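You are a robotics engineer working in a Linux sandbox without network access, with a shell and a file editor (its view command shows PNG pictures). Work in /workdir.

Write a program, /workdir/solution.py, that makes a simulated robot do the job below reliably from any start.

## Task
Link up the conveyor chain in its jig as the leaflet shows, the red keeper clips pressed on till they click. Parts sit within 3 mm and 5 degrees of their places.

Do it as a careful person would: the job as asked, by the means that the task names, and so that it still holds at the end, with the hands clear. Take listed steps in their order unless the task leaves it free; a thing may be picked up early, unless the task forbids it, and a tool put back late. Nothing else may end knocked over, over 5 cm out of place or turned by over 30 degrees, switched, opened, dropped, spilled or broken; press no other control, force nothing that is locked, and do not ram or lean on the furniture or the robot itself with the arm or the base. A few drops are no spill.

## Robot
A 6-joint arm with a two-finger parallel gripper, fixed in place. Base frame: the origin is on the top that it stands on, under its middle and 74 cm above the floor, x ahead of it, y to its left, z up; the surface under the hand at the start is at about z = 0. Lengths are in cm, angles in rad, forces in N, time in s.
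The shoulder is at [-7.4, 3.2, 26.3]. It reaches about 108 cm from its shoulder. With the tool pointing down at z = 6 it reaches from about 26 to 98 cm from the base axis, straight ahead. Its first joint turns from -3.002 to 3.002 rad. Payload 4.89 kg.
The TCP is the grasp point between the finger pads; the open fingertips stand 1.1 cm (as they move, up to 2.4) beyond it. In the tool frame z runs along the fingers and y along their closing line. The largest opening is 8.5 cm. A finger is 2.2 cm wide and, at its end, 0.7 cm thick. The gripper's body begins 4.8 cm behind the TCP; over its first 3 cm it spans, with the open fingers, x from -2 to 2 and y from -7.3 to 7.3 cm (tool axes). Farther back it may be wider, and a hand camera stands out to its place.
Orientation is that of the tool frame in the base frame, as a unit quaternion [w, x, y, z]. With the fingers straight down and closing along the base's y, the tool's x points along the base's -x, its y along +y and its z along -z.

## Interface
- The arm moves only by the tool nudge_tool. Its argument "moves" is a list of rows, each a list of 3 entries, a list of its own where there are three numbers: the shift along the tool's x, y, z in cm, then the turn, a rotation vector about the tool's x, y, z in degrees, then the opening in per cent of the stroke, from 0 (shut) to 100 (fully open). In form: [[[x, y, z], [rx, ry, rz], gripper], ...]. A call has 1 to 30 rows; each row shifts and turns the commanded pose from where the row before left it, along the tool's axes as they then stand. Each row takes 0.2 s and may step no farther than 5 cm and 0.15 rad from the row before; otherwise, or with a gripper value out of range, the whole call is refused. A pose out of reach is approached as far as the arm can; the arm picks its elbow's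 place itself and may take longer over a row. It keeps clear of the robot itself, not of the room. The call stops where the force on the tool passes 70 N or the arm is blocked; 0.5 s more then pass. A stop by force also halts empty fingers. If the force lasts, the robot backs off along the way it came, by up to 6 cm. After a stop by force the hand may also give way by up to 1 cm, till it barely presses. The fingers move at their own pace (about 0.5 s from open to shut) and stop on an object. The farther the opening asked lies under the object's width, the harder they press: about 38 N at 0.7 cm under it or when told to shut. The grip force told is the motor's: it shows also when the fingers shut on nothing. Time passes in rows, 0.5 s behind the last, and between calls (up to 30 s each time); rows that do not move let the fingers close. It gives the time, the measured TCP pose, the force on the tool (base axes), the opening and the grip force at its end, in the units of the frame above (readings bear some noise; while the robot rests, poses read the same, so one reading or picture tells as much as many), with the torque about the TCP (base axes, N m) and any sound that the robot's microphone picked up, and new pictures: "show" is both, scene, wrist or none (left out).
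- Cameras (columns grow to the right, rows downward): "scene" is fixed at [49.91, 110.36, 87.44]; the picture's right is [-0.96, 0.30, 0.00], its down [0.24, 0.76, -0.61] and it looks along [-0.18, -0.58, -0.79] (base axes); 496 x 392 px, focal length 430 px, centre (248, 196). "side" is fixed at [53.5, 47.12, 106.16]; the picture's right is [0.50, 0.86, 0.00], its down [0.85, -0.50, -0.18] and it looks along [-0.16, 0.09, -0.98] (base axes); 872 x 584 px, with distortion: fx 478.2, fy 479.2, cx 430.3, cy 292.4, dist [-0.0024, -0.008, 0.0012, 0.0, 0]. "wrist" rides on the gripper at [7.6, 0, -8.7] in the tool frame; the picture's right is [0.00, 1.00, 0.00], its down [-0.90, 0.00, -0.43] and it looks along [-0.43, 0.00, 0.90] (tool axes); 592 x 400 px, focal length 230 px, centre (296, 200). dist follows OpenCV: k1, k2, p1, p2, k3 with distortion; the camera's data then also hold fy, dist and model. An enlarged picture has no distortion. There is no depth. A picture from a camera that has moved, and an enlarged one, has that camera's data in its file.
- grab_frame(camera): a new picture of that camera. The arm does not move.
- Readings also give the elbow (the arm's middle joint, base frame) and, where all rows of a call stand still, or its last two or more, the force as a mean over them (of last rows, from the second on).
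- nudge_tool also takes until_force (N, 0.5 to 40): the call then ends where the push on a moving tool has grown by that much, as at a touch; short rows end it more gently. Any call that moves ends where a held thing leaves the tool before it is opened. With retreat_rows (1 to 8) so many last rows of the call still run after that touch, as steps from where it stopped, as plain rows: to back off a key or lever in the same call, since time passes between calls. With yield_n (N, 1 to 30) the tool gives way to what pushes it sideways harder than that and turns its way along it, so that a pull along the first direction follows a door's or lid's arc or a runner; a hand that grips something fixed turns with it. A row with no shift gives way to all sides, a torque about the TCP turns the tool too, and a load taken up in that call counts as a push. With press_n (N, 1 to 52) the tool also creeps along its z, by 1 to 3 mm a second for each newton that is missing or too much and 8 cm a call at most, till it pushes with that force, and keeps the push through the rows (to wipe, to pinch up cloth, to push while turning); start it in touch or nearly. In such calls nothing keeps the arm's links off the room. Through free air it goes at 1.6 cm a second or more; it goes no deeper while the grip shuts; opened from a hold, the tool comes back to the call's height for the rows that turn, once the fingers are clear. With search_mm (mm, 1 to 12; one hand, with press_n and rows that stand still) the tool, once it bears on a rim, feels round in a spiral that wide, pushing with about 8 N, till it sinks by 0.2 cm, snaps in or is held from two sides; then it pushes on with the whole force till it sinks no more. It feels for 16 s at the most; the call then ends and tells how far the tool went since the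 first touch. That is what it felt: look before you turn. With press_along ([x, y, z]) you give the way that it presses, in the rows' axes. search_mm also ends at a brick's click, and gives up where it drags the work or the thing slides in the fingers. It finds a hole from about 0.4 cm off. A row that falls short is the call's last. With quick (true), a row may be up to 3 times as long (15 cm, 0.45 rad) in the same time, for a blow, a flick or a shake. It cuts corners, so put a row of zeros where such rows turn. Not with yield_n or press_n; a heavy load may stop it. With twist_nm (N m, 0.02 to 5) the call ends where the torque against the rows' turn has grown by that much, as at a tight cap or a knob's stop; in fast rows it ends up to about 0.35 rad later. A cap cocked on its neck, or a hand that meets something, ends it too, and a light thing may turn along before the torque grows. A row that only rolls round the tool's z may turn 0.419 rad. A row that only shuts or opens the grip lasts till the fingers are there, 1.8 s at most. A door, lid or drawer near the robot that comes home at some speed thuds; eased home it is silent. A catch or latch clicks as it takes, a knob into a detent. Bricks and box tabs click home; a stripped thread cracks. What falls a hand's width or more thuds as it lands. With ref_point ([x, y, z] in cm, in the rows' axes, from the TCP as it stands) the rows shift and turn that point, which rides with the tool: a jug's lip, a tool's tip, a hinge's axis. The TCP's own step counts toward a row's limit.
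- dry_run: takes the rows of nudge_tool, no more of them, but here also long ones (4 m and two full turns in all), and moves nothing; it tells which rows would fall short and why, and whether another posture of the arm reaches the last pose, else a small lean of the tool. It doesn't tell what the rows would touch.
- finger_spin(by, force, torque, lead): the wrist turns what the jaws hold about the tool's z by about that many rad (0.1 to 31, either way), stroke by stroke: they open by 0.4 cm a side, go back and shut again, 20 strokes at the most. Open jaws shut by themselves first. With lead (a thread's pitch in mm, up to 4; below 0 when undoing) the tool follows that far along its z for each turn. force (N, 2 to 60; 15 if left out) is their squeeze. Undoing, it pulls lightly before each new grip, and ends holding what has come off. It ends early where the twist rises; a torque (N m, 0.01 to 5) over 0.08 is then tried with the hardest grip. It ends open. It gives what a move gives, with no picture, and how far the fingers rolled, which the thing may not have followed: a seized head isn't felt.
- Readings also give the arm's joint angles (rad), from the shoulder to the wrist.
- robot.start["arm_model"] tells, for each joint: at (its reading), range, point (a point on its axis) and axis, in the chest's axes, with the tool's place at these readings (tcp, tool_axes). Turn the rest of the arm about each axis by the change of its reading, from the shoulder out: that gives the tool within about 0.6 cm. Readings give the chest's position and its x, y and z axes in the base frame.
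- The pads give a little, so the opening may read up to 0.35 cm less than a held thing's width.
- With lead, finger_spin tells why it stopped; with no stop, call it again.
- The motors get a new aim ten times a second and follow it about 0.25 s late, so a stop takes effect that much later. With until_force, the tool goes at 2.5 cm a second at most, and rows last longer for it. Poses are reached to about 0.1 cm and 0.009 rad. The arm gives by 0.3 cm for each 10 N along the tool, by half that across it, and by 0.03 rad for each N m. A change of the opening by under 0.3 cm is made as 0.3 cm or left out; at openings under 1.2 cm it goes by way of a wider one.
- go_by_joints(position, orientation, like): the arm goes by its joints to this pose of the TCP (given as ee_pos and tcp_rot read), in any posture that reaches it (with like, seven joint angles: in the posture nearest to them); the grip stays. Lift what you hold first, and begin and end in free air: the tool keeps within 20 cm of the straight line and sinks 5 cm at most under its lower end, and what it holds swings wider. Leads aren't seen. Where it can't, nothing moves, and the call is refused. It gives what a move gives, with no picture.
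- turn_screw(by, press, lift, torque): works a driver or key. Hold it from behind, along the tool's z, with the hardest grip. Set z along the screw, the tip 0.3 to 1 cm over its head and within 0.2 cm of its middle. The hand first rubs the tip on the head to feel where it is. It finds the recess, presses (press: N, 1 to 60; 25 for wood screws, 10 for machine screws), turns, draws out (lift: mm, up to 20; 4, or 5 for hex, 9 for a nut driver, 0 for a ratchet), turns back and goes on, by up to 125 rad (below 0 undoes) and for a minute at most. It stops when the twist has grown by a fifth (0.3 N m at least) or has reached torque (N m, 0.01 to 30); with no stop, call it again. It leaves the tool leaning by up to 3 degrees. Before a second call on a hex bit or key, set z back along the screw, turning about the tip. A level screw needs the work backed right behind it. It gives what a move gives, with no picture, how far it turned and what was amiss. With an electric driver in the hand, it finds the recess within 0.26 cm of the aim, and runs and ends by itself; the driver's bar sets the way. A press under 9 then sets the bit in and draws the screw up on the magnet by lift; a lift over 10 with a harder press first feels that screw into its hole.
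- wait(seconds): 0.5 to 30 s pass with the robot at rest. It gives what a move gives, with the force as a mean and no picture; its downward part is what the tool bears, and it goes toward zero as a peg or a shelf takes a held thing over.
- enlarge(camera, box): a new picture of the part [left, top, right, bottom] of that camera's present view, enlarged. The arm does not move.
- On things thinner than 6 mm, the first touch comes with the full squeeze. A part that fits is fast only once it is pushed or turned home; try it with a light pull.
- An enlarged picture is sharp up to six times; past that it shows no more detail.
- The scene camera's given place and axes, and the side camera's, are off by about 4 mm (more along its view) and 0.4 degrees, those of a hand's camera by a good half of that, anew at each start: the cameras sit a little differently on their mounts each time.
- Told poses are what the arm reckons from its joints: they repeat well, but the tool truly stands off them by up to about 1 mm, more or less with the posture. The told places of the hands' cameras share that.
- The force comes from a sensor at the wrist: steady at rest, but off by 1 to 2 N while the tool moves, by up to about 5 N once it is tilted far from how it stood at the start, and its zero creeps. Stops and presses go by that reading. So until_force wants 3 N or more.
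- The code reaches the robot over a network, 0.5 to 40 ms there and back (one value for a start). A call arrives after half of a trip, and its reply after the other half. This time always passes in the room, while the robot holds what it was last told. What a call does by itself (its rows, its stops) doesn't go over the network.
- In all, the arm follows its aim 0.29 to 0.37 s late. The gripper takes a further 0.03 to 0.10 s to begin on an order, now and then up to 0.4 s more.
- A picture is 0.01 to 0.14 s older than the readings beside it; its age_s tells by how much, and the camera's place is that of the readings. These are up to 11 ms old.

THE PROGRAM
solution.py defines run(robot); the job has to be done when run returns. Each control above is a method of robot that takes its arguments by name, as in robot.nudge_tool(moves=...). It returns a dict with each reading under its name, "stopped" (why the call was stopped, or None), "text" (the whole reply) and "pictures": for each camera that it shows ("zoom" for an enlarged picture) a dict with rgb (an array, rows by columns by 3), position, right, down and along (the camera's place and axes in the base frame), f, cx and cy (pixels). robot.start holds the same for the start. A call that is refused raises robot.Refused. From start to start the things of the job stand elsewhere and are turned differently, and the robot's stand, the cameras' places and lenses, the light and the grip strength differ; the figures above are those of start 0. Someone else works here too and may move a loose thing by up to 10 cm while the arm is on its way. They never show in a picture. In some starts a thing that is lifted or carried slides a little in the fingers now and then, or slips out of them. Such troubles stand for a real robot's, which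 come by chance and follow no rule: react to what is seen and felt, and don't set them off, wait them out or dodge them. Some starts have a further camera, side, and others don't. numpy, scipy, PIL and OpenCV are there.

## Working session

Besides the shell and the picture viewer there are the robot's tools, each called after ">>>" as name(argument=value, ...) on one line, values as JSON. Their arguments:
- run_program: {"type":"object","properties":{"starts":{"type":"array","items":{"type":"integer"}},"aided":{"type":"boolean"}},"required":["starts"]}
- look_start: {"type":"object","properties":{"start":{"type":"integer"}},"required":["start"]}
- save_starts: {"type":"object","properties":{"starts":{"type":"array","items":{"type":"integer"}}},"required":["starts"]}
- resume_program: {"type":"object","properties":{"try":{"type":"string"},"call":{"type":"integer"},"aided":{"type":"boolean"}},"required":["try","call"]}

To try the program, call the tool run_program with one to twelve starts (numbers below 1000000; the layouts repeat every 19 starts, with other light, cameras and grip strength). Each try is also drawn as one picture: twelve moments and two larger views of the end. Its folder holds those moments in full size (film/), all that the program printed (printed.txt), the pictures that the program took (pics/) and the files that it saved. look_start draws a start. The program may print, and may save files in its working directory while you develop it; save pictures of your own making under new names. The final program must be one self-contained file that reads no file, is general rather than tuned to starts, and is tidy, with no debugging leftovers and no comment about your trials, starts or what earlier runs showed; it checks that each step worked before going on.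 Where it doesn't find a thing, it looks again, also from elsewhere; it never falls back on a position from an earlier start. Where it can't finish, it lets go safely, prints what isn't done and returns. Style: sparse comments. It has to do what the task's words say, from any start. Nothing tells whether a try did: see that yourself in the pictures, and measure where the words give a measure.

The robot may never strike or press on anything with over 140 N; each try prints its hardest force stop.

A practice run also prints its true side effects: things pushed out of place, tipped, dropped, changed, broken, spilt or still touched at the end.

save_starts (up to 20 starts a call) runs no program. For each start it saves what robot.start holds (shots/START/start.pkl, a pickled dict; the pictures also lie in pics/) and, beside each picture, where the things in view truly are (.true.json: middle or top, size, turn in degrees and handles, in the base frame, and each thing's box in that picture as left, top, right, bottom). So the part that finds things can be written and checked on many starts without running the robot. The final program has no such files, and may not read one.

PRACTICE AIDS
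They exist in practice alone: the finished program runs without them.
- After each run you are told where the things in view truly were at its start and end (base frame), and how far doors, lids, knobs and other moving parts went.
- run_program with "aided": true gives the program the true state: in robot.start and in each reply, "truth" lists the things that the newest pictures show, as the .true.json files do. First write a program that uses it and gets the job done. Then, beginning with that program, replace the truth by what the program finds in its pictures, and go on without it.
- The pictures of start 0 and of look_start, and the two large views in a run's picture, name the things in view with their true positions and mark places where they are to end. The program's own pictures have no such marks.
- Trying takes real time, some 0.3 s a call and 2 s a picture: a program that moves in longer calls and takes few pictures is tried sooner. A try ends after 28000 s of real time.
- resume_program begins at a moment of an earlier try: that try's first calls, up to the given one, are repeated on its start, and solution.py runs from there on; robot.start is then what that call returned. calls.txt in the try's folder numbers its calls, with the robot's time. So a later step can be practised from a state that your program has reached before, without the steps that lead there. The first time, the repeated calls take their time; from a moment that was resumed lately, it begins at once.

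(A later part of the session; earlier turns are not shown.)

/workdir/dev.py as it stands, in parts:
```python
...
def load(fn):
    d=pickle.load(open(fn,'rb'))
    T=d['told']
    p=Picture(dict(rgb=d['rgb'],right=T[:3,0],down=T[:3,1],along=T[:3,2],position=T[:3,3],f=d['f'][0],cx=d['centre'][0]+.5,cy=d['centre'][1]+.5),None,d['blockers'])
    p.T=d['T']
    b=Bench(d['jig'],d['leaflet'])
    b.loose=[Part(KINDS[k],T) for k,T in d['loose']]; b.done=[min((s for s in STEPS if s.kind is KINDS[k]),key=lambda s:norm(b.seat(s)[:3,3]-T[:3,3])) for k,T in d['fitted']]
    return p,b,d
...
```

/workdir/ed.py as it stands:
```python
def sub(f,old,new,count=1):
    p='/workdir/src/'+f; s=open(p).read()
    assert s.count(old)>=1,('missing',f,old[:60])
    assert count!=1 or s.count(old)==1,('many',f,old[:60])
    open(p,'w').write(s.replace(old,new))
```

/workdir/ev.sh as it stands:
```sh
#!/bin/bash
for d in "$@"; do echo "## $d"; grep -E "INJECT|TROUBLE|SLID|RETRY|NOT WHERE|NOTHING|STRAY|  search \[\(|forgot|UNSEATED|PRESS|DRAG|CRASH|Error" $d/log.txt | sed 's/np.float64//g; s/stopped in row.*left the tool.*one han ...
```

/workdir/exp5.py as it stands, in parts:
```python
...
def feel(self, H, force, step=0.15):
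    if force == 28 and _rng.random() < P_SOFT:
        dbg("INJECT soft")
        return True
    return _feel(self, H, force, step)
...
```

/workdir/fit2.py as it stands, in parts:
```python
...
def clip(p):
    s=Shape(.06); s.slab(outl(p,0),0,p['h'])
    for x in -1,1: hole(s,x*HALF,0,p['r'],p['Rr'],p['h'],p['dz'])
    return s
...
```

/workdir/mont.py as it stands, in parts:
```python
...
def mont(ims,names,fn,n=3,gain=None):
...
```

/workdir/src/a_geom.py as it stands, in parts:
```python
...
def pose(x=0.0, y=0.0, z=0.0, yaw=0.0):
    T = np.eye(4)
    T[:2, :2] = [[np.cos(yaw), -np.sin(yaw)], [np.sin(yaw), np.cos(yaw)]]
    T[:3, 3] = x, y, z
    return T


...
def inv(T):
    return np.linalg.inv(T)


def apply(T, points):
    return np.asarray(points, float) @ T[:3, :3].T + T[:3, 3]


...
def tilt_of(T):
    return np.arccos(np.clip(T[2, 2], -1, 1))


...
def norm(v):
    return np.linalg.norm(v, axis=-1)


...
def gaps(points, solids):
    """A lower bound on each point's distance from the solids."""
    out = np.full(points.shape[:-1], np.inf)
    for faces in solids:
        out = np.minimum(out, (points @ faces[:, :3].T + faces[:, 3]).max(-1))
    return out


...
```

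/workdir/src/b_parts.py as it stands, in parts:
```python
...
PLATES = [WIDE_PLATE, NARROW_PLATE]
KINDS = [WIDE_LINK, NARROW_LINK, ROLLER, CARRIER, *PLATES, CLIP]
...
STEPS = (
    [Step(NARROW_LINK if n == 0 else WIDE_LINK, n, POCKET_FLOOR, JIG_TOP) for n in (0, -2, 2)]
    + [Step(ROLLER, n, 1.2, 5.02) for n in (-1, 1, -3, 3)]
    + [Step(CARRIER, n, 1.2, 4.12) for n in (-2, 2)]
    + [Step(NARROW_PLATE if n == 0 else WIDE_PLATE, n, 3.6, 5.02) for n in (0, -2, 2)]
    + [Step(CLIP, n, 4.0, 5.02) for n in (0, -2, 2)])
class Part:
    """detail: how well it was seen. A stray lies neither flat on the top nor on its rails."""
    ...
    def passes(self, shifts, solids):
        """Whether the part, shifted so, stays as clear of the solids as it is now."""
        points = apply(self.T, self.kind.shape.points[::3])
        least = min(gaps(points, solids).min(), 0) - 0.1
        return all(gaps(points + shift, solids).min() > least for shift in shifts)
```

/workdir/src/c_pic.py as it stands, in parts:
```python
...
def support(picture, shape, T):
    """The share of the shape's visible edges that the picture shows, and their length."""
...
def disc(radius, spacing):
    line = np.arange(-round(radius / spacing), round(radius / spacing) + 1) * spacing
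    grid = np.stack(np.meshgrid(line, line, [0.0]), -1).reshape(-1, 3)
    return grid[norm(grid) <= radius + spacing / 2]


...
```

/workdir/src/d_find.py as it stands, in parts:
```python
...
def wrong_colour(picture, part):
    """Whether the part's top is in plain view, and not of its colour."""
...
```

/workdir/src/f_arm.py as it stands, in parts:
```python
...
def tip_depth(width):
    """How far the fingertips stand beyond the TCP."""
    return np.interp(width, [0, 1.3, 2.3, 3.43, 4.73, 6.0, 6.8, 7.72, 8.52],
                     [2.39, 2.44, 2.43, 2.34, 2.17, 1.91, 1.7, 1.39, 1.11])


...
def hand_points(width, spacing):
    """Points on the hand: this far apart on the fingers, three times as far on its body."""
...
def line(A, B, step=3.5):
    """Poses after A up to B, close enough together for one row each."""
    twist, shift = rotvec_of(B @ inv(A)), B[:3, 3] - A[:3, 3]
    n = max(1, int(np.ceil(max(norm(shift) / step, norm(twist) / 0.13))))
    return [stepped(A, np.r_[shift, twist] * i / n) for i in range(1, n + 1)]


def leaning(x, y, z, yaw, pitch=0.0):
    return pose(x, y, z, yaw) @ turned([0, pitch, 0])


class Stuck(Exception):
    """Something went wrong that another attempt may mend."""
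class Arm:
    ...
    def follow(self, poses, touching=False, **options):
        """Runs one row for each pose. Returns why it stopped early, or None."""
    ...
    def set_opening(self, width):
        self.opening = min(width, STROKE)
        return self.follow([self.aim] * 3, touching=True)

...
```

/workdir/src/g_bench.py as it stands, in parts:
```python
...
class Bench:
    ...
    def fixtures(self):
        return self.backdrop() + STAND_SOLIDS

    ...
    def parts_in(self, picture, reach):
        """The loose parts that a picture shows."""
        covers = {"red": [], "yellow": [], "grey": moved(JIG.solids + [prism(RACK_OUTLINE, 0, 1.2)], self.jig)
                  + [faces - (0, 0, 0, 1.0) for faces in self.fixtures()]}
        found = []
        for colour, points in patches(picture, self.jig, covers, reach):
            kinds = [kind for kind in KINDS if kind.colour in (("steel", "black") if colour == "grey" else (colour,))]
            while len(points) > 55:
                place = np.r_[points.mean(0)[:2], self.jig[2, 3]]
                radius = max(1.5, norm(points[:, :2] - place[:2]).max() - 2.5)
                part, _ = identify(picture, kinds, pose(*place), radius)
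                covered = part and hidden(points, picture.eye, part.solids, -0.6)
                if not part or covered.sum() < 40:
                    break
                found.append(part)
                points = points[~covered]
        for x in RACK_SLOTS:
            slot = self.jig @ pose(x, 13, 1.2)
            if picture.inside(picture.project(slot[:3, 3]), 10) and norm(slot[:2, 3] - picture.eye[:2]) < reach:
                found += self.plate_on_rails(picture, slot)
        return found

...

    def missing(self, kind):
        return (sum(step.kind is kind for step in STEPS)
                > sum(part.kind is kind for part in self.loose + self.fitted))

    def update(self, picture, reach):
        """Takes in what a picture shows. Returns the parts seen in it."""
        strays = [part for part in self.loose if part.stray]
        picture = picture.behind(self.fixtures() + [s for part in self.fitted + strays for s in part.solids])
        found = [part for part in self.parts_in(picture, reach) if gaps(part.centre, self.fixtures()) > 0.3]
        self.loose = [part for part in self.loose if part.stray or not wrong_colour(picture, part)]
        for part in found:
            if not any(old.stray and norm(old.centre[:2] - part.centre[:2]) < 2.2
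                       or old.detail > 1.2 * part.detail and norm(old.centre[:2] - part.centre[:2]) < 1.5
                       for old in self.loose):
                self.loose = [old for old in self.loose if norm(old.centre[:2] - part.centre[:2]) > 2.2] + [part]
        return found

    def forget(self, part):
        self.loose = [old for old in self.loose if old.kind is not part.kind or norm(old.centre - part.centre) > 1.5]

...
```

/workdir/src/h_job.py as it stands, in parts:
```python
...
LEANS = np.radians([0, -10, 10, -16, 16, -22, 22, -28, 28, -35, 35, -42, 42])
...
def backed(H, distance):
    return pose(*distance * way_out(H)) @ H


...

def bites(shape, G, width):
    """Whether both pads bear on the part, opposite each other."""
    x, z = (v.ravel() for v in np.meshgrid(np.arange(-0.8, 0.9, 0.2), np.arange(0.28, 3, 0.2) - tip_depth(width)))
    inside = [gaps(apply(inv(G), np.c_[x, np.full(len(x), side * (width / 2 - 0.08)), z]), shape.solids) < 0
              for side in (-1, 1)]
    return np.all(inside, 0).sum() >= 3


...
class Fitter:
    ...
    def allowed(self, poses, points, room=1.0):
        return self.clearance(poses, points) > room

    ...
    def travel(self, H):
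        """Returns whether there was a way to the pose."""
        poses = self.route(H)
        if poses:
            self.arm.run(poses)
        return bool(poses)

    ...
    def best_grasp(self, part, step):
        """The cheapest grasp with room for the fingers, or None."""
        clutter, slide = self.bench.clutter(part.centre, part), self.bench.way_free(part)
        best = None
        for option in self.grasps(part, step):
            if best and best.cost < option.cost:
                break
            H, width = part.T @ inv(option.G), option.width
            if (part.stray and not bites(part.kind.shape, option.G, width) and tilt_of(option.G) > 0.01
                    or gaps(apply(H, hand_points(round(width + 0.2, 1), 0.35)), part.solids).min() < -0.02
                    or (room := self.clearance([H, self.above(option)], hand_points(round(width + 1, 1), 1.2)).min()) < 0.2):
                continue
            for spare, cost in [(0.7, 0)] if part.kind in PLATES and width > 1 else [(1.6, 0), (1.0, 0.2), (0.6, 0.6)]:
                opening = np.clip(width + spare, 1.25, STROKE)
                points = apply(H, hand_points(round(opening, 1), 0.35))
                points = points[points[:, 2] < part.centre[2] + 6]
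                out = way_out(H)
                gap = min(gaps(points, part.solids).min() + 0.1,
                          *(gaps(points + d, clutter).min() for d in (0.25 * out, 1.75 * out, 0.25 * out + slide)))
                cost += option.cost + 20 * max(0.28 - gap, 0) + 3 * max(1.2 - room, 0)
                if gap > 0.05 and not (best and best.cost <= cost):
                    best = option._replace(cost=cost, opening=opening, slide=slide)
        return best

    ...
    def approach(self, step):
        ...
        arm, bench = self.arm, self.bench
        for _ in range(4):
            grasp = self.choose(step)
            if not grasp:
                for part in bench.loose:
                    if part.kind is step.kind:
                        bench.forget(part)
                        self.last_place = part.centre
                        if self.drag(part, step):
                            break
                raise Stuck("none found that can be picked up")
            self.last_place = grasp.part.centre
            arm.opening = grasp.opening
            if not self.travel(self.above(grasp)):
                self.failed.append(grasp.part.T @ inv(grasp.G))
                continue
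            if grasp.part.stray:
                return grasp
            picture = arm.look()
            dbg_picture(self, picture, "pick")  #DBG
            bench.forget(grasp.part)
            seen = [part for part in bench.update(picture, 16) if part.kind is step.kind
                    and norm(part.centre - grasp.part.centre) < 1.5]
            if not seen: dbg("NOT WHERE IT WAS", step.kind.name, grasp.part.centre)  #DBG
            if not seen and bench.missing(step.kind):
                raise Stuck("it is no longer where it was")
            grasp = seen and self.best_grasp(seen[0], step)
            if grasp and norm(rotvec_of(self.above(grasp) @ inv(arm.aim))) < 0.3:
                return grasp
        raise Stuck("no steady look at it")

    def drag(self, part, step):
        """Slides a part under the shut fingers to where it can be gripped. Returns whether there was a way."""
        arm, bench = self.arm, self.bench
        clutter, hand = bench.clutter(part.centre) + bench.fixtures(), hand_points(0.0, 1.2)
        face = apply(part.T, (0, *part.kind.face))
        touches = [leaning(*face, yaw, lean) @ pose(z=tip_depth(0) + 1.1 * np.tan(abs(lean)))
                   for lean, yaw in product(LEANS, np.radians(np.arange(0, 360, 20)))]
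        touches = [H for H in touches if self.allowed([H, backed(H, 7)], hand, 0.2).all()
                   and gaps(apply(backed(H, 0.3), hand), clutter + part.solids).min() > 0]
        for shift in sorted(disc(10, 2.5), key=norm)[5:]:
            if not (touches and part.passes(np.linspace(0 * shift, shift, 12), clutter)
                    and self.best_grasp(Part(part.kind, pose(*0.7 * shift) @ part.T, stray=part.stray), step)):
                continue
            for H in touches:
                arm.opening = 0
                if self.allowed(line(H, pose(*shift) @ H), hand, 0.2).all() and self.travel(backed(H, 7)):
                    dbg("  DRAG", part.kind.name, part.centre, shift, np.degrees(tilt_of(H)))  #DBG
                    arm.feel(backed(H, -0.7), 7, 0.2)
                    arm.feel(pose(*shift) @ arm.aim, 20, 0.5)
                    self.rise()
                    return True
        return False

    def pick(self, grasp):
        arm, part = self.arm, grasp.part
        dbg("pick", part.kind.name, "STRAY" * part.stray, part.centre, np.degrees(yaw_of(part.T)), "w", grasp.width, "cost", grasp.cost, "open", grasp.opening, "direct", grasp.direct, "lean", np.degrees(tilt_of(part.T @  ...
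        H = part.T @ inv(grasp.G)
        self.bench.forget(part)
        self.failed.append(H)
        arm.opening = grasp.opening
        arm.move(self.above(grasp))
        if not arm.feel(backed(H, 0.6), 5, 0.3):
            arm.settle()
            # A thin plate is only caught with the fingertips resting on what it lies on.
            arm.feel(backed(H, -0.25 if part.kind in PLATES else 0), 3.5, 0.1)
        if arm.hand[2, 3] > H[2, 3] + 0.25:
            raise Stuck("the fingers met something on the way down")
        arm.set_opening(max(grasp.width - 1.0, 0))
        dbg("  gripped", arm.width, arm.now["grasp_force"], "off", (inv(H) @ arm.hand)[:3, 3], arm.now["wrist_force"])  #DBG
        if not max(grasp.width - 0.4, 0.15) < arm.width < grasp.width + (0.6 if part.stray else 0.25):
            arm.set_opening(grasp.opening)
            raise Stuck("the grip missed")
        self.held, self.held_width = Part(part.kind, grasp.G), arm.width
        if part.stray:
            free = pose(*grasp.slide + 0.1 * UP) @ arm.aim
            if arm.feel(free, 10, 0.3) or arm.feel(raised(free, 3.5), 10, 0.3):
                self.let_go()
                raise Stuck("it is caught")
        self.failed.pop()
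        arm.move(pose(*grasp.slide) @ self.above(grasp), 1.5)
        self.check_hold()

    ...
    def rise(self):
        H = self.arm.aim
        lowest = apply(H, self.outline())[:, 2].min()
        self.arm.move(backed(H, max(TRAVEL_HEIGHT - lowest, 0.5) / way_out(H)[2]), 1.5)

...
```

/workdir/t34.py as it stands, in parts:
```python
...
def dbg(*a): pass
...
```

```bash
cd /workdir; W=170 ./ev.sh runs/023_start22 | head -32; W=170 ./ev.sh runs/023_start37; grep -B3 -A3 "70 N" runs/023_start37/log.txt | cut -c1-330
```

```text
## runs/023_start22
49 INJECT drop wide pin link -2 jig [-11.012 0.148 6.5 ]
51 TROUBLE wide pin link injected drop hand [43.13 18.73 9.8 ] jig [-11.201 0.233 9.809]
56 search [('wide pin link', (19.7))] [44.662 19.572 3.114] jig [-9.523 -0.255 3.124] tilt 6.96
57 pick wide pin link STRAY [44.662 19.572 3.114] 29.432 w 5.87 cost 2.033 lean 6.96 askew 0.0 slide [0. 0. 0.]
84 NOT WHERE IT WAS wide pin link [27.402 17.386 2.041]
180 INJECT drop vee carrier -2 jig [-5.187 -0.985 6.5 ]
182 TROUBLE vee carrier injected drop hand [46.11 24.83 9.61] jig [-4.781 2.44 9.619]
187 search [('vee carrier', (18.9))] [40.241 26.635 2.16 ] jig [-7.655 7.866 2.169] tilt 18.431
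188 pick vee carrier STRAY [40.241 26.635 2.16 ] -84.067 w 4.8 cost 2.011 lean 18.431 askew 0.0 slide [0. 0. 0.]
222 INJECT drop vee carrier 2 jig [10.004 -0.392 6.5 ]
224 TROUBLE vee carrier injected drop hand [55.66 35.47 9.41] jig [9.496 3.213 9.419]
228 search [('vee carrier', (18.5))] [50.737 39.337 1.956] jig [8.749 9.428 1.966] tilt 27.617
229 pick vee carrier STRAY [50.737 39.337 1.956] -139.731 w 4.8 cost 2.02 lean 27.617 askew 0.0 slide [0. 0. 0.]
262 INJECT drop narrow side plate 0 jig [ 2.85 -5.594 6.5 ]
264 TROUBLE narrow side plate injected drop hand [57.02 24.45 9.42] jig [ 2.666 -5.542 9.429]
268 search [('narrow side plate', (18.4))] [56.998 24.339 0.156] jig [ 2.572 -5.605 0.166] tilt 0.393
270 NOT WHERE IT WAS narrow side plate [56.997 24.34 0.191]
270 TROUBLE narrow side plate it is no longer where it was hand [56.34 22.47 9.23] jig [ 0.785 -6.462 9.239]
274 forgot narrow pin link [56.995 24.348 2.041] ((0.365690075454441), (142.32))
274 search [('narrow side plate', (17.2))] [57.003 24.341 0.172] jig [ 2.577 -5.607 0.181] tilt 0.977
276 NOT WHERE IT WAS narrow side plate [57.006 24.34 0.191]
276 TROUBLE narrow side plate it is no longer where it was hand [56.31 22.56 9.21] jig [ 0.827 -6.377 9.219]
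280 forgot narrow pin link [56.991 24.344 2.041] ((0.39645829605301836), (142.2))
280 search [('narrow side plate', (19.4))] [56.994 24.342 0.17 ] jig [ 2.571 -5.6 0.179] tilt 0.291
282 NOT WHERE IT WAS narrow side plate [56.993 24.343 0.191]
282 TROUBLE narrow side plate it is no longer where it was hand [56.3 22.57 9.27] jig [ 0.827 -6.363 9.279]
286 forgot narrow pin link [56.99 24.331 2.041] ((0.38742971218666644), (142.32))
286 search [('narrow side plate', (19.4))] [57.004 24.356 0.143] jig [ 2.588 -5.597 0.152] tilt 0.211
288 NOT WHERE IT WAS narrow side plate [57.004 24.357 0.191]
288 TROUBLE narrow side plate it is no longer where it was hand [56.29 22.57 9.21] jig [ 0.82 -6.356 9.219]
292 forgot narrow pin link [57.017 24.351 2.041] ((0.39532040950975195), (142.2))
## runs/023_start37
11 INJECT drag
12 DRAG narrow pin link [ 8.337 -41.949 2.008] [-2.5 -2.5 0. ] 10.0
16 TROUBLE narrow pin link none found that can be picked up hand [ 5.93 -44.8 8.98] jig [-10.026 -21.58 9.022]
20 search [('narrow pin link', (21.1))] [ 6.196 -43.796 1.977] jig [-11.031 -21.316 2.019] tilt 0.276
38 INJECT drop narrow pin link 0 jig [-3.856 9.709 6.5 ]
40 TROUBLE narrow pin link injected drop hand [ 37.11 -51.27 9.72] jig [-3.607 9.61 9.762]
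44 search [('narrow pin link', (15.9))] [ 36.22 -47.922 1.97 ] jig [-6.953 8.715 2.012] tilt 0.211
83 SLID [ 0.176 0.032 -0.366] [-0.661 0.509 0.755] share 0.497
96 SLID [ 0.265 -0.055 -0.065] [-0.26 -0.139 0.329] share 0.481
111 INJECT drop roller link -1 jig [-1.398 4.435 6.5 ]
113 TROUBLE roller link injected drop hand [ 31.91 -53.54 9.49] jig [-1.328 4.414 9.532]
117 forgot narrow side plate [ 41.394 -55.319 1.358] ((0.37994780889353663), (75.6))
117 search [('roller link', (16.4)), ('narrow side plate', (9.0))] [ 36.244 -51.803 2.215] jig [-3.072 8.745 2.257] tilt 70.196
117 search [('narrow side plate', (9.2))] [ 41.412 -55.322 1.252] jig [ 0.438 13.919 1.294] tilt 2.612
118 pick roller link STRAY [ 36.244 -51.803 2.215] 163.482 w 7.36 cost 4.414 lean 26.852 askew 45.0 slide [0. 0. 0.]
123 TROUBLE roller link the grip missed hand [ 36.47 -52.95 4.81] jig [-1.926 8.973 4.852]
128 search [('roller link', (22.1))] [ 36.221 -51.206 2.118] jig [-3.669 8.721 2.16 ] tilt 89.415
129 pick roller link STRAY [ 36.221 -51.206 2.118] 158.263 w 7.36 cost 5.439 lean 32.345 askew 120.0 slide [0. 0. 0.]
134 TROUBLE roller link the grip missed hand [ 36.95 -50.01 4.6 ] jig [-4.866 9.448 4.642]
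138 search [('roller link', (18.5))] [ 35.998 -51.919 2.121] jig [-2.956 8.499 2.163] tilt 88.291
139 pick roller link STRAY [ 35.998 -51.919 2.121] -20.105 w 2.4 cost 5.834 lean 4.431 askew 90.0 slide [0. 0. 0.]
146 SLID [-0.039 -0.053 -0.389] [-0.141 -0.589 0.015] share 0.605
155 search [('roller link', (15.4))] [ 5.277 -48.466 1.384] jig [ -6.36 -22.227 1.426] tilt 89.823
156 pick roller link STRAY [ 5.277 -48.466 1.384] 80.182 w 7.92 cost 4.176 lean 44.823 askew 45.0 slide [0. 0. 0.]
177 SLID [ 0.284 0.084 -0.059] [-0.114 -0.096 -0.255] share 0.469
192 INJECT drop roller link 1 jig [7.492 2.801 6.5 ]
194 TROUBLE roller link injected drop hand [ 30.56 -62.81 9.56] jig [7.944 3.079 9.602]
198 search [('roller link', (15.5))] [ 29.462 -62.005 4.014] jig [7.141 1.98 4.056] tilt 37.319
199 pick roller link STRAY [ 29.462 -62.005 4.014] -102.131 w 7.92 cost 3.811 lean 29.906 askew 30.0 slide [0. 0. 0.]
243 INJECT drop roller link -3 jig [-15.035 0.571 6.5 ]
245 TROUBLE roller link injected drop hand [ 28.21 -39.76 9.55] jig [-15.102 0.692 9.592]
249 forgot wide side plate [ 41.588 -44.458 1.358] ((0.4116393216449717), (100.68))
249 search [('roller link', (19.1)), ('wide side plate', 0.0)] [ 35.191 -36.003 2.109] jig [-18.871 7.667 2.151] tilt 79.983
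249 search [('wide side plate', (10.0))] [ 41.567 -44.509 1.374] jig [-10.375 14.057 1.416] tilt 3.174
250 pick roller link STRAY [ 35.191 -36.003 2.109] -122.625 w 7.92 cost 4.651 lean 24.086 askew 60.0 slide [0. 0. 0.]
257 SLID [ 0.083 -0.005 -0.173] [-0.001 1.978 -0.729] share 0.683
286 TROUBLE roller link SLIP [ 20.4 -76.11 9.54] jig [21.26 -7.06 9.582]
290 search [('roller link', (17.8))] [ 16.589 -77.607 1.326] jig [ 22.764 -10.868 1.368] tilt 88.437
291 pick roller link STRAY [ 16.589 -77.607 1.326] -151.817 w 7.92 cost 4.168 lean 43.437 askew 45.0 slide [0. 0. 0.]
326 INJECT drop vee carrier -2 jig [-9.447 2.072 6.5 ]
328 TROUBLE vee carrier injected drop hand [ 32.37 -43.61 9.7 ] jig [-11.259 4.858 9.742]
332 search [('vee carrier', (12.4))] [ 31.474 -40.775 2.319] jig [-14.092 3.957 2.361] tilt 1.202
333 pick vee carrier STRAY [ 31.474 -40.775 2.319] -63.274 w 4.8 cost 2.937 lean 1.202 askew 0.0 slide [0. 0. 0.]
340 SLID [ 0.217 -0.089 -0.431] [-0.223 -1.651 0.096] share 0.719
386 SLID [0.303 0.08 0.036] [ 0.07 -0.121 -0.206] share 0.546
398 INJECT drop wide side plate -2 jig [-10.063 0.283 6.5 ]
400 TROUBLE wide side plate injected drop hand [ 29.15 -44.92 9.04] jig [-9.944 1.64 9.082]
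404 search [('wide side plate', (18.0))] [ 29.205 -45.017 4.675] jig [-9.847 1.695 4.717] tilt 17.297
405 pick wide side plate STRAY [ 29.205 -45.017 4.675] -96.157 w 4.74 cost 2.01 lean 17.297 askew 0.0 slide [0. 0. 0.]
426 TROUBLE wide side plate SLIP [ 33.39 -52.84 8.65] jig [-2.031 5.893 8.692]
430 search [('wide side plate', (19.8))] [ 35.303 -58.016 0.955] jig [3.142 7.814 0.997] tilt 20.976
431 pick wide side plate STRAY [ 35.303 -58.016 0.955] -88.142 w 7.36 cost 3.714 lean 5.99 askew 15.0 slide [0. 0. 0.]
483 INJECT drop keeper clip 0 jig [-1.032 -1.19 6.5 ]
485 TROUBLE keeper clip injected drop hand [ 26.71 -54.09 9.6 ] jig [-0.77 -0.785 9.642]
489 search [('keeper clip', (12.8))] [ 16.799 -54.085 0.379] jig [ -0.759 -10.696 0.421] tilt 3.905
497 SLID [ 0.231 0.087 -0.374] [-0.008 0.859 -0.019] share 0.626
529 INJECT drop keeper clip 2 jig [ 9.947 -2.002 6.5 ]
531 TROUBLE keeper clip injected drop hand [ 25.37 -64.59 9.51] jig [ 9.732 -2.108 9.552]
535 search [('keeper clip', (15.4))] [ 20.612 -69.14 0.358] jig [14.29 -6.859 0.4 ] tilt 0.356
543 SLID [ 0.327 0.086 -0.06 ] [ 0.038 -0.628 -0.226] share 0.618
[461|1817] pick wide side plate  [  6.607 -43.03    0.158] -33.257 w 4.74 cost 0.25 open 5.44 direct True lean 0.0 askew 0.0 slide [0. 0. 0.]
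[463|1824]    call 20 {'until_force': 5} t 1396.5 hand [  7.02 -43.37   2.75] F [ 1.  -1.   0.2] w 5.61  {}
[464|1827]    call 9 {'until_force': 3.5} t 1398.9 hand [  7.01 -43.4    1.95] F [ 1.  -0.3  0.6] w 5.61  {}
[465|1828]    call 3 {} t 1399.9 hand [  6.98 -43.42   2.1 ] F [ 1.  -0.1  4. ] w 4.72 stopped in row 2: the force on the tool passed its limit at 70 N (the readings are from after the stop); the commanded pose is now the measured one {}
[465|1828]   gripped 4.72 36.8 off [ 0.026 -0.122 -0.076] [1.0, -0.1, 4.0]
[468|1839]    picture 114 sight
[468|1839]   in hand [-0.018  0.072  0.068] [-0.071  0.446 -0.151] share 0.55
```

```bash
cd /workdir; grep -A7 "^\[118\|^\[129" runs/023_start37/log.txt | grep "call\|gripped" | cut -c1-150; W=150 ./ev.sh runs/023_start2[0135] | grep -v "SLID\|injected drop"; cat runs/02[23]_*/log.txt | grep -A4 "pick .*side plate" | grep "until_force': 3.5" | grep -c stopped;  cat runs/02[23]_*/log.txt | grep -A4 "pick .*side plate" | grep "until_force': 3.5" | grep -vc stopped
```

```text
[120| 514]    call 23 {'until_force': 5} t 376.2 hand [ 36.51 -52.96   4.71] F [-1.1 -1.3  0.6] w 8.48  {}
[121| 515]    call 6 {'until_force': 3.5} t 378.1 hand [ 36.43 -52.76   4.3 ] F [-0.4 -1.3  0.8] w 8.48  {}
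[122| 515]   gripped 6.51 10.3 off [0.085 0.087 0.476] [-1.4, -2.8, 9.8]
[131| 562]    call 23 {'until_force': 5} t 431.1 hand [ 36.89 -50.13   4.37] F [ 0.4 -0.9  0. ] w 8.53  {}
[132| 563]    call 5 {'until_force': 3.5} t 432.8 hand [ 36.84 -50.07   3.97] F [ 0.7 -0.8 -0.2] w 8.53  {}
[133| 564]   gripped 6.55 11.7 off [ 0.327 -0.015  0.522] [1.5, 0.6, 11.8]
## runs/023_start20
68 INJECT drag
69 DRAG roller link [ 52.332 -29.857 1.128] [-2.5 -2.5 0. ] 0.0
73 TROUBLE roller link none found that can be picked up hand [ 49.83 -32.29 8.88] jig [ 3.147 -15.015 8.952]
77 search [('roller link', (27.5))] [ 52.316 -29.825 1.163] jig [ 3.162 -11.514 1.235] tilt 0.248
83 TROUBLE roller link SLIP [ 52.25 -29.75 8.96] jig [ 3.062 -11.508 9.032]
88 search [('roller link', (26.0))] [ 52.096 -29.677 1.171] jig [ 2.901 -11.566 1.243] tilt 0.21
95 INJECT drop roller link -1 jig [-7.802 -3.372 6.5 ]
101 search [('roller link', (26.3))] [ 45.735 -18.148 1.399] jig [-9.749 -7.913 1.471] tilt 88.97
102 pick roller link STRAY [ 45.735 -18.148 1.399] 135.385 w 7.92 cost 4.387 lean 43.97 askew 45.0 slide [0. 0. 0.]
117 search [('roller link', (27.1))] [ 45.283 -23.959 1.149] jig [ -5.959 -12.341 1.221] tilt 0.103
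192 INJECT drop vee carrier -2 jig [-9.325 0.412 6.5 ]
198 search [('vee carrier', (20.1))] [ 64.379 -11.642 2.321] jig [-1.169 9.872 2.393] tilt 24.741
199 pick vee carrier STRAY [ 64.379 -11.642 2.321] -77.352 w 4.8 cost 2.37 lean 24.741 askew 0.0 slide [0. 0. 0.]
273 INJECT drop wide side plate 2 jig [5.421 4.517 6.5 ]
279 forgot narrow side plate [66.758 -8.769 1.295] ((0.11916399337547844), (111.83999999999999))
279 search [('wide side plate', (21.9))] [ 67.945 -17.82 1.009] jig [5.721 8.027 1.082] tilt 19.148
280 pick wide side plate STRAY [ 67.945 -17.82 1.009] -37.183 w 7.36 cost 3.687 lean 4.631 askew 15.0 slide [0. 0. 0.]
309 INJECT drag
310 DRAG keeper clip [ 66.938 -50.06 0.378] [-2.5 -2.5 0. ] 0.0
314 TROUBLE keeper clip none found that can be picked up hand [ 64.47 -52.47 8.89] jig [ 27.769 -18.929 8.962]
318 search [('keeper clip', (19.1))] [ 66.364 -50.601 0.423] jig [ 27.787 -16.268 0.495] tilt 0.786
360 TROUBLE keeper clip SLIP [73.59 -9.14 9.31] jig [ 3.574 18.155 9.382]
364 search [('keeper clip', (17.2))] [ 74.811 -11.491 0.684] jig [ 6.099 17.356 0.757] tilt 5.29
365 pick keeper clip STRAY [ 74.811 -11.491 0.684] -88.748 w 1.77 cost 2.024 lean 5.29 askew 0.0 slide [0. 0. 0.]
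## runs/023_start21
31 INJECT drop narrow pin link 0 jig [ 2.097 -3.935 6.5 ]
37 search [('narrow pin link', (9.3))] [ 58.405 -17.412 1.212] jig [ 3.432 -4.768 1.312] tilt 119.437
38 pick narrow pin link STRAY [ 58.405 -17.412 1.212] 178.018 w 5.86 cost 5.732 lean 44.443 askew 75.0 slide [0. 0. 0.]
54 search [('narrow pin link', (18.8))] [ 58.224 -35.939 1.951] jig [ 3.302 -23.295 2.05 ] tilt 0.141
114 INJECT drop roller link -1 jig [-0.027 4.166 6.5 ]
120 search [('roller link', (20.8))] [ 54.523 -10.568 2.279] jig [-0.469 2.065 2.378] tilt 0.412
121 pick roller link STRAY [ 54.523 -10.568 2.279] 2.195 w 2.29 cost 2.098 lean 0.412 askew 0.0 slide [0. 0. 0.]
200 TROUBLE vee carrier SLIP [ 43.85 -20.91 9.13] jig [-11.113 -8.305 9.229]
204 search [('vee carrier', (21.1))] [ 42.863 -22.262 1.161] jig [-12.097 -9.66 1.26 ] tilt 0.289
223 TROUBLE vee carrier SLIP [85.06 -3.57 9.13] jig [30.05 9.146 9.229]
227 search [('vee carrier', (19.2))] [85.224 -3.291 1.135] jig [30.213 9.426 1.235] tilt 0.466
249 INJECT drop narrow side plate 0 jig [ 2.28 -3.665 6.5 ]
255 search [('narrow side plate', (19.3))] [ 57.395 -20.466 0.121] jig [ 2.431 -7.825 0.22 ] tilt 0.17
297 TROUBLE wide side plate SLIP [ 65.12 -11.41 7.71] jig [10.131 1.252 7.809]
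301 search [('wide side plate', (17.1))] [ 65.112 -10.994 4.583] jig [10.122 1.668 4.682] tilt 18.754
302 pick wide side plate STRAY [ 65.112 -10.994 4.583] 0.252 w 4.74 cost 2.106 lean 18.754 askew 0.0 slide [0. 0. 0.]
337 TROUBLE keeper clip the grip missed hand [ 71.19 -22.27 2.56] jig [16.23 -9.591 2.659]
341 search [('keeper clip', (14.8))] [ 62.875 -21.551 0.335] jig [ 7.914 -8.895 0.435] tilt 1.153
348 INJECT drop keeper clip 0 jig [8.906 4.604 6.5 ]
354 search [('keeper clip', (11.2))] [63.784 -8.023 3.911] jig [8.786 4.636 4.01 ] tilt 1.571
355 pick keeper clip STRAY [63.784 -8.023 3.911] -171.509 w 6.84 cost 3.124 lean 1.571 askew 0.0 slide [0. 0. 0.]
388 INJECT drop keeper clip -2 jig [-13.641 -0.005 6.5 ]
394 search [('keeper clip', (10.3))] [ 40.8 -11.298 4.722] jig [-14.189 1.298 4.821] tilt 84.99
395 pick keeper clip STRAY [ 40.8 -11.298 4.722] 23.322 w 6.84 cost 4.271 lean 40.358 askew 45.0 slide [0. 0. 0.]
412 search [('keeper clip', (15.3))] [ 49.118 -24.48 0.401] jig [ -5.836 -11.861 0.501] tilt 1.09
439 INJECT soft
441 PRESS
## runs/023_start23
31 INJECT drop wide pin link -2 jig [-10.443 0.306 6.5 ]
38 search [('wide pin link', (12.1))] [ 51.08 -11.466 3.102] jig [-10.71 0.679 3.156] tilt 5.292
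39 pick wide pin link STRAY [ 51.08 -11.466 3.102] -12.688 w 5.87 cost 2.032 lean 5.292 askew 0.0 slide [0. 0. 0.]
107 INJECT drop roller link 1 jig [ 4.075 -0.617 6.5 ]
113 forgot wide side plate [ 75.196 -17.344 1.345] ((0.41556798474118345), (103.32))
113 search [('roller link', (16.7)), ('wide side plate', 0.0)] [ 50.365 -27.553 1.207] jig [ 0.125 -11.232 1.262] tilt 0.476
113 search [('wide side plate', 0.0)]
136 INJECT drop roller link -3 jig [-14.725 -4.604 6.5 ]
142 forgot wide side plate [60.379 -2.388 1.345] ((0.4087628382279503), (100.44))
142 search [('roller link', (19.4)), ('wide side plate', 0.0)] [ 41.788 -14.633 1.181] jig [-15.066 -8.117 1.236] tilt 0.251
142 search [('wide side plate', 0.0)]
217 search [('wide side plate', 0.0)]
227 INJECT drop wide side plate -2 jig [-10.709 -4.452 6.5 ]
234 search [('wide side plate', (22.7))] [ 47.047 -17.084 0.27 ] jig [-9.608 -6.148 0.325] tilt 1.528
296 INJECT drop keeper clip -2 jig [ -5.766 -10.876 6.5 ]
302 search [('keeper clip', (15.4))] [ 46.114 -23.06 0.462] jig [ -6.057 -11.043 0.517] tilt 0.282
316 INJECT soft
318 PRESS
## runs/023_start25
20 INJECT drop narrow pin link 0 jig [ 1.831 -0.429 6.5 ]
26 search [('narrow pin link', (13.7))] [ 56.009 -12.334 3.259] jig [1.018 0.207 3.32 ] tilt 0.245
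27 pick narrow pin link STRAY [ 56.009 -12.334 3.259] -23.658 w 5.87 cost 2.04 lean 0.245 askew 0.0 slide [0. 0. 0.]
32 TROUBLE narrow pin link the grip missed hand [ 55.96 -12.33 4.02] jig [0.969 0.211 4.081]
36 search [('narrow pin link', 0.0)]
48 NOT WHERE IT WAS narrow pin link [29.601 -6.882 1.989]
48 TROUBLE narrow pin link it is no longer where it was hand [30. -6.57 9.59] jig [-25. 5.931 9.651]
53 search [('narrow pin link', 0.0)]
82 search [('narrow pin link', 0.0), ('wide side plate', 0.0), ('narrow side plate', 0.0)]
86 search [('narrow pin link', (2.5)), ('wide side plate', (0.1)), ('narrow side plate', 0.0)] [34.53 11.441 3.44 ] jig [-20.497 23.949 3.502] tilt 24
89 search [('narrow pin link', 0.0), ('wide side plate', (14.8)), ('narrow side plate', (8.0))] [44.483 0.99 1.371] jig [-10.529 13.513 1.432] tilt 0.
89 search [('narrow pin link', 0.0), ('narrow side plate', 0.0)]
92 search [('narrow pin link', (9.7)), ('narrow side plate', (15.6))] [53.474 1.541 1.365] jig [-1.539 14.078 1.427] tilt 14.064
92 search [('narrow pin link', 0.0)]
96 search [('narrow pin link', 0.0)]
100 search [('narrow pin link', 0.0)]
103 forgot narrow side plate [53.474 1.541 1.365] ((0.5679240322276294), (113.27999999999999))
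103 search [('narrow pin link', (9.9)), ('narrow side plate', (13.8))] [53.474 1.562 1.338] jig [-1.538 14.099 1.399] tilt 14.224
103 search [('narrow pin link', (9.9))] [ 65.124 -11.286 2.834] jig [10.131 1.268 2.895] tilt 0.501
104 pick narrow pin link STRAY [ 65.124 -11.286 2.834] 169.53 w 5.87 cost 2.034 lean 0.501 askew 0.0 slide [0. 0. 0.]
117 pick narrow side plate STRAY [53.474 1.562 1.338] 1.889 w 2.29 cost 2.323 lean 14.224 askew 0.0 slide [0. 0. 0.]
149 INJECT drop wide pin link -2 jig [-9.957 -0.182 6.5 ]
155 search [('wide pin link', (17.8))] [ 45.207 -12.521 3.099] jig [-9.784 0.003 3.16 ] tilt 6.277
156 pick wide pin link STRAY [ 45.207 -12.521 3.099] -23.028 w 5.87 cost 2.038 lean 6.277 askew 0.0 slide [0. 0. 0.]
283 INJECT drag
284 DRAG vee carrier [32.425 4.024 1.089] [-2.5 -2.5 0. ] 16.0
288 TROUBLE vee carrier none found that can be picked up hand [30.13 2.47 9.07] jig [-24.884 14.971 9.131]
293 search [('vee carrier', (21.6))] [32.068 3.681 1.188] jig [-22.948 16.185 1.249] tilt 0.491
404 INJECT drop keeper clip 2 jig [10.453 -3.95 6.5 ]
410 search [('keeper clip', (17.3))] [ 66.921 -19.218 0.423] jig [11.941 -6.661 0.485] tilt 0.237
421 INJECT soft
423 PRESS
24
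10
```

```bash
cd /workdir; python - <<'E'
from ed import sub
import re
p='/workdir/src/h_job.py'; s=open(p).read()
a=s.index('    def drag(self'); b=s.index('    def pick(self')
s=s[:a]+'''    def push(self, part, step):
        """Pushes a part with the shut fingers to where it can be gripped. Returns whether there was a way."""
        arm, bench = self.arm, self.bench
        clutter, hand = bench.clutter(part.centre) + bench.fixtures(), hand_points(0.0, 1.2)
        corners = apply(part.T, part.kind.shape.corners) - part.centre
        for shift in sorted(disc(10, 2.5), key=norm)[5:]:
            if not (part.passes(np.linspace(0 * shift, shift, 12), clutter)
                    and self.best_grasp(Part(part.kind, pose(*shift) @ part.T, stray=part.stray), step)):
                continue
            way = shift / norm(shift)
            x, y, _ = part.centre + ((corners @ way).min() - 1.8) * way
            for lean, yaw in product(LEANS, np.radians(np.arange(0, 360, 30))):
                H = leaning(x, y, part.foot + 0.2, yaw, lean) @ pose(z=tip_depth(0) + 1.1 * np.tan(abs(lean)))
                path = [backed(H, 7), H, *line(H, pose(*shift + 1.5 * way) @ H, 2)]
                arm.opening = 0
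                if (self.allowed(path, hand, 0.2).all() and gaps(apply(H, hand), part.solids).min() > 0.2
                        and all(gaps(apply(P, hand), clutter).min() > 0 for P in path) and self.travel(path[0])):
                    dbg("  DRAG", part.kind.name, part.centre, shift, np.degrees(tilt_of(H)))  #DBG
                    if not arm.feel(H, 5, 0.3):
                        arm.feel(path[-1], 8, 0.5)
                    self.rise()
                    return True
        return False

'''+s[b:]
open(p,'w').write(s.replace('self.drag(','self.push('))
sub('h_job.py','''def bites(shape, G, width):
    """Whether both pads bear on the part, opposite each other."""
    x, z = (v.ravel() for v in np.meshgrid(np.arange(-0.8, 0.9, 0.2), np.arange(0.28, 3, 0.2) - tip_depth(width)))
    inside = [gaps(apply(inv(G), np.c_[x, np.full(len(x), side * (width / 2 - 0.08)), z]), shape.solids) < 0
              for side in (-1, 1)]
    return np.all(inside, 0).sum() >= 3
''','''def bite(shape, G, width):
    """How far from their tips both pads bear on the part, opposite each other; 0 if they don't."""
    x, z = (v.ravel() for v in np.meshgrid(np.arange(-0.8, 0.9, 0.2), np.arange(0.28, 3, 0.2)))
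    inside = np.all([gaps(apply(inv(G), np.c_[x, 0 * x + side * (width / 2 - 0.08), z - tip_depth(width)]),
                          shape.solids) < 0 for side in (-1, 1)], 0)
    return z[inside].mean() if inside.sum() >= 3 else 0.0
''')
sub('h_job.py','''            if (part.stray and not bites(part.kind.shape, option.G, width) and tilt_of(option.G) > 0.01
                    or gaps(''','''            depth = bite(part.kind.shape, option.G, width) if part.stray and tilt_of(option.G) > 0.01 else 1.0
            if (not depth or gaps(''')
sub('h_job.py','''+ 3 * max(1.2 - room, 0)
''','''+ 3 * max(1.2 - room, 0) + 5 * max(0.7 - depth, 0)
''')
sub('h_job.py','''            # A thin plate is only caught with the fingertips resting on what it lies on.
            arm.feel(backed(H, -0.25 if part.kind in PLATES else 0), 3.5, 0.1)
        if arm.hand[2, 3] > H[2, 3] + 0.25:
            raise Stuck("the fingers met something on the way down")
        arm.set_opening(max(grasp.width - 1.0, 0))
''','''            # A thin plate is only caught with the fingertips down on what it lies on.
            arm.feel(backed(H, -0.4 if part.kind in PLATES else 0), 3.5, 0.1)
        if arm.hand[2, 3] > H[2, 3] + 0.25:
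            raise Stuck("the fingers met something on the way down")
        if part.kind in PLATES:
            # The fingertips reach farther as they close.
            arm.follow([backed(arm.aim, 0.7 * (tip_depth(grasp.width) - tip_depth(grasp.opening)))] * 2, touching=True)
            arm.set_opening(max(grasp.width + 0.3, 1.25))
        arm.set_opening(max(grasp.width - 1.0, 0))
''')
sub('g_bench.py','''            kinds = [kind for kind in KINDS if kind.colour in (("steel", "black") if colour == "grey" else (colour,))]
''','''            kinds = [kind for kind in filter(self.wanted, KINDS)
                     if kind.colour in (("steel", "black") if colour == "grey" else (colour,))]
''')
sub('g_bench.py','''    def missing(self, kind):
''','''    def wanted(self, kind):
        return any(step.kind is kind and step not in self.done for step in STEPS)

    def missing(self, kind):
''')
sub('g_bench.py','''        self.loose = [part for part in self.loose if part.stray or not wrong_colour(picture, part)]
''','''        self.loose = [part for part in self.loose
                      if self.wanted(part.kind) and (part.stray or not wrong_colour(picture, part))]
''')
sub('h_job.py','''            bench.forget(grasp.part)
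            seen = [part for part in bench.update(picture, 16) if part.kind is step.kind
                    and norm(part.centre - grasp.part.centre) < 1.5]
''','''            bench.forget(grasp.part)
            seen = [part for part in bench.update(picture, 16) if part.kind is step.kind
                    and norm(part.centre - grasp.part.centre) < 1.5]
            if not seen and grasp.part.detail == np.inf and support(picture, step.kind.shape, grasp.part.T)[0] > 0.3:
                return grasp
''') if 0 else None
s=open('t35.py').read(); open('t35.py','w').write(s.replace('j.drag','j.push'))
E
cat > t40.py <<'E'
exec(open('dev.py').read())
ims=[];nm=[]
for r in '023_start22','023_start23':
    fs=[f for f in sorted(glob.glob(f'runs/{r}/p*_sight.pkl')) if pickle.load(open(f,'rb'))['held'][0]==3]
    for f in fs[-2:]:
        p,b,d=load(f); ims.append(np.clip(p.rgb*1.2,0,255).astype(np.uint8)); nm.append(f[5:])
mont(ims,nm,'tmp/a.png',2)
E
python t40.py; sed -i 's/<200:/<100:/' t35.py; python t35.py 1 | tail -12
```

```text
r 20.929644048573785 103.07948389471107 leaflet [3.7, 3.8, 3.9, 4.1, 4.4, 5.0, 5.4, 5.4]
False 5 15 vee carrier [31. 14.] r 34.0 jig [-23.  31.] yaw 165 leaf 5.7
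False 16 15 roller link [32. 19.] r 37.0 jig [-23.  36.] yaw 149 leaf 5.0
False 17 11 keeper clip [ 14. -19.] r 23.0 jig [41. -8.] yaw -169 leaf 30.8
False 6 12 vee carrier [23. 16.] r 28.0 jig [-32.  28.] yaw -143 leaf 7.0
True 1 12 keeper clip [24. 10.] r 26.0 jig [-31.  22.] yaw 94 leaf 6.0
False 6 15 vee carrier [29. 14.] r 33.0 jig [-25.  32.] yaw -65 leaf 7.4
True 3 12 roller link [26.  9.] r 27.0 jig [-29.  21.] yaw 68 leaf 4.5
True 0 18 vee carrier [  2. -26.] r 27.0 jig [-29. -25.] yaw 87 leaf 49.5
333 8
```

View /workdir/tmp/a.png

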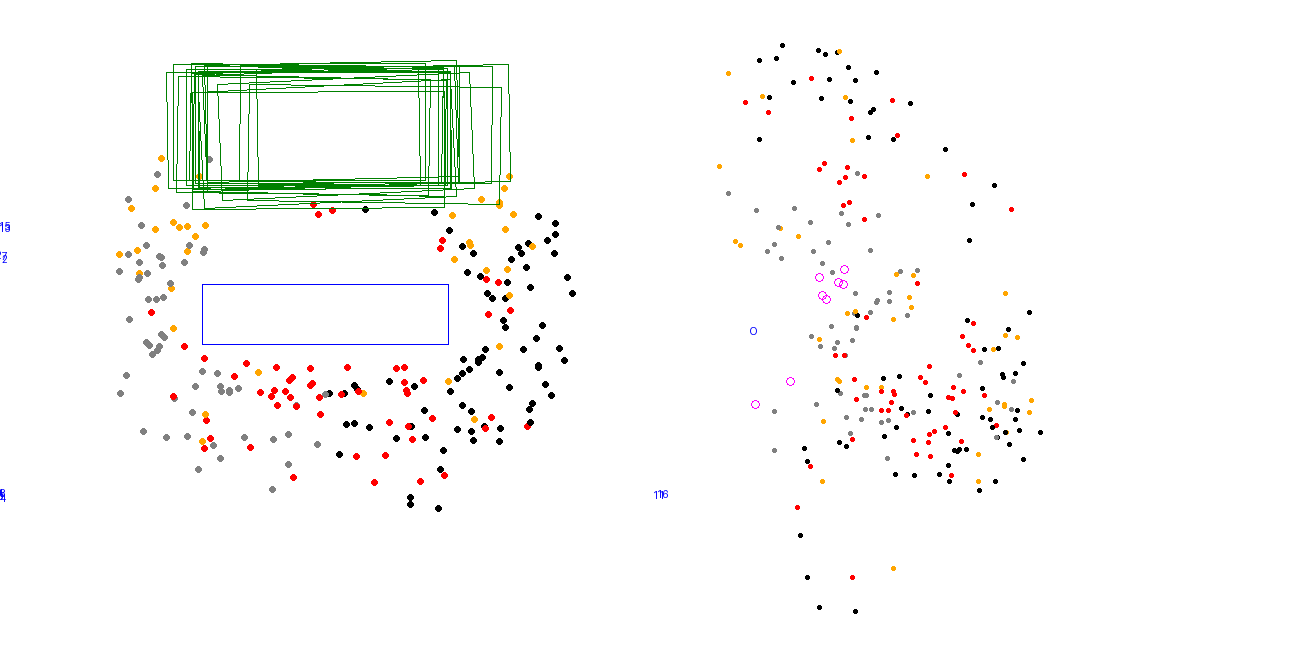

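```bash
cd /workdir && ls && wc -l src/*.py && cat build.py && cat exp5.py
```

```text
build.py
dev.py
ed.py
ev.sh
exp1.py
exp2.py
exp3.py
exp4.py
exp5.py
fake.py
fit2.py
fitgeom.py
lib0.py
log.txt
mont.py
old
pics
runs
shots
show.sh
solution.py
src
start0
t1.py
t10.py
t11.py
t12.py
t13.py
t14.py
t15.py
t16.py
t17.py
t18.py
t19.py
t2.py
t20.py
t21.py
t22.py
t23.py
t24.py
t25.py
t26.py
t27.py
t28.py
t29.py
t3.py
t30.py
t31.py
t32.py
t33.py
t34.py
t35.py
t36.py
t37.py
t38.py
t39.py
t4.py
t40.py
t5.py
t6.py
t7.py
t8.py
t9.py
tmp
util.py
  207 src/a_geom.py
  182 src/b_parts.py
  207 src/c_pic.py
  151 src/d_find.py
  116 src/e_stray.py
  212 src/f_arm.py
  154 src/g_bench.py
  644 src/h_job.py
   30 src/z_debug.py
 1903 total
import glob,sys,re
final='final' in sys.argv
out=''
for f in sorted(glob.glob('/workdir/src/[a-z]_*.py')):
    if final and 'z_debug' in f: continue
    s=open(f).read()
    if final: s=''.join(l for l in s.splitlines(True) if '#DBG' not in l)
    out+=s
for f in sys.argv[1:]:
    if f.endswith('.py'): out+='\n'+open(f).read()
compile(out,'solution.py','exec')
open('/workdir/solution.py','w').write(out)
print(out.count('\n'),'lines')
_rng = np.random.default_rng()
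_fit, _choose, _feel = Fitter.fit, Fitter.choose, Arm.feel
_once = set()
P_DROP, P_DRAG, P_SOFT = 0.33, 0.05, 0.25
def fit(self, step):
    arm = self.arm
    if STEPS.index(step) not in _once and _rng.random() < P_DROP:
        _once.add(STEPS.index(step))
        seat = self.seats(step, self.held.T)[0]
        for _ in range(20):
            d = _rng.normal(0, 1, 2) * _rng.choice([1.0, 3.0, 6.0])
            T = pose(*d) @ raised(seat, TRAVEL_HEIGHT - step.seat) @ pose(yaw=_rng.normal(0, 0.5)) @ turned(np.r_[_rng.normal(0, .08, 2), 0])
            if self.go_to_any([raised(T, 0.5) @ inv(self.held.T)]): break
        dbg("INJECT drop", step.kind.name, step.pitches, "jig", apply(inv(self.bench.jig), T[:3, 3]))
        arm.set_opening(self.held_width + 1.2)
        arm.set_opening(0)
        raise Stuck("injected drop")
    return _fit(self, step)
def choose(self, step):
    if ("drag", STEPS.index(step)) not in _once and not any(p.stray for p in self.bench.loose) and step.kind not in PLATES:
        _once.add(("drag", STEPS.index(step)))
        if _rng.random() < P_DRAG:
            dbg("INJECT drag")
            return None
    return _choose(self, step)
def feel(self, H, force, step=0.15):
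    if force == 28 and _rng.random() < P_SOFT:
        dbg("INJECT soft")
        return True
    return _feel(self, H, force, step)
Fitter.fit, Fitter.choose, Arm.feel = fit, choose, feel
```

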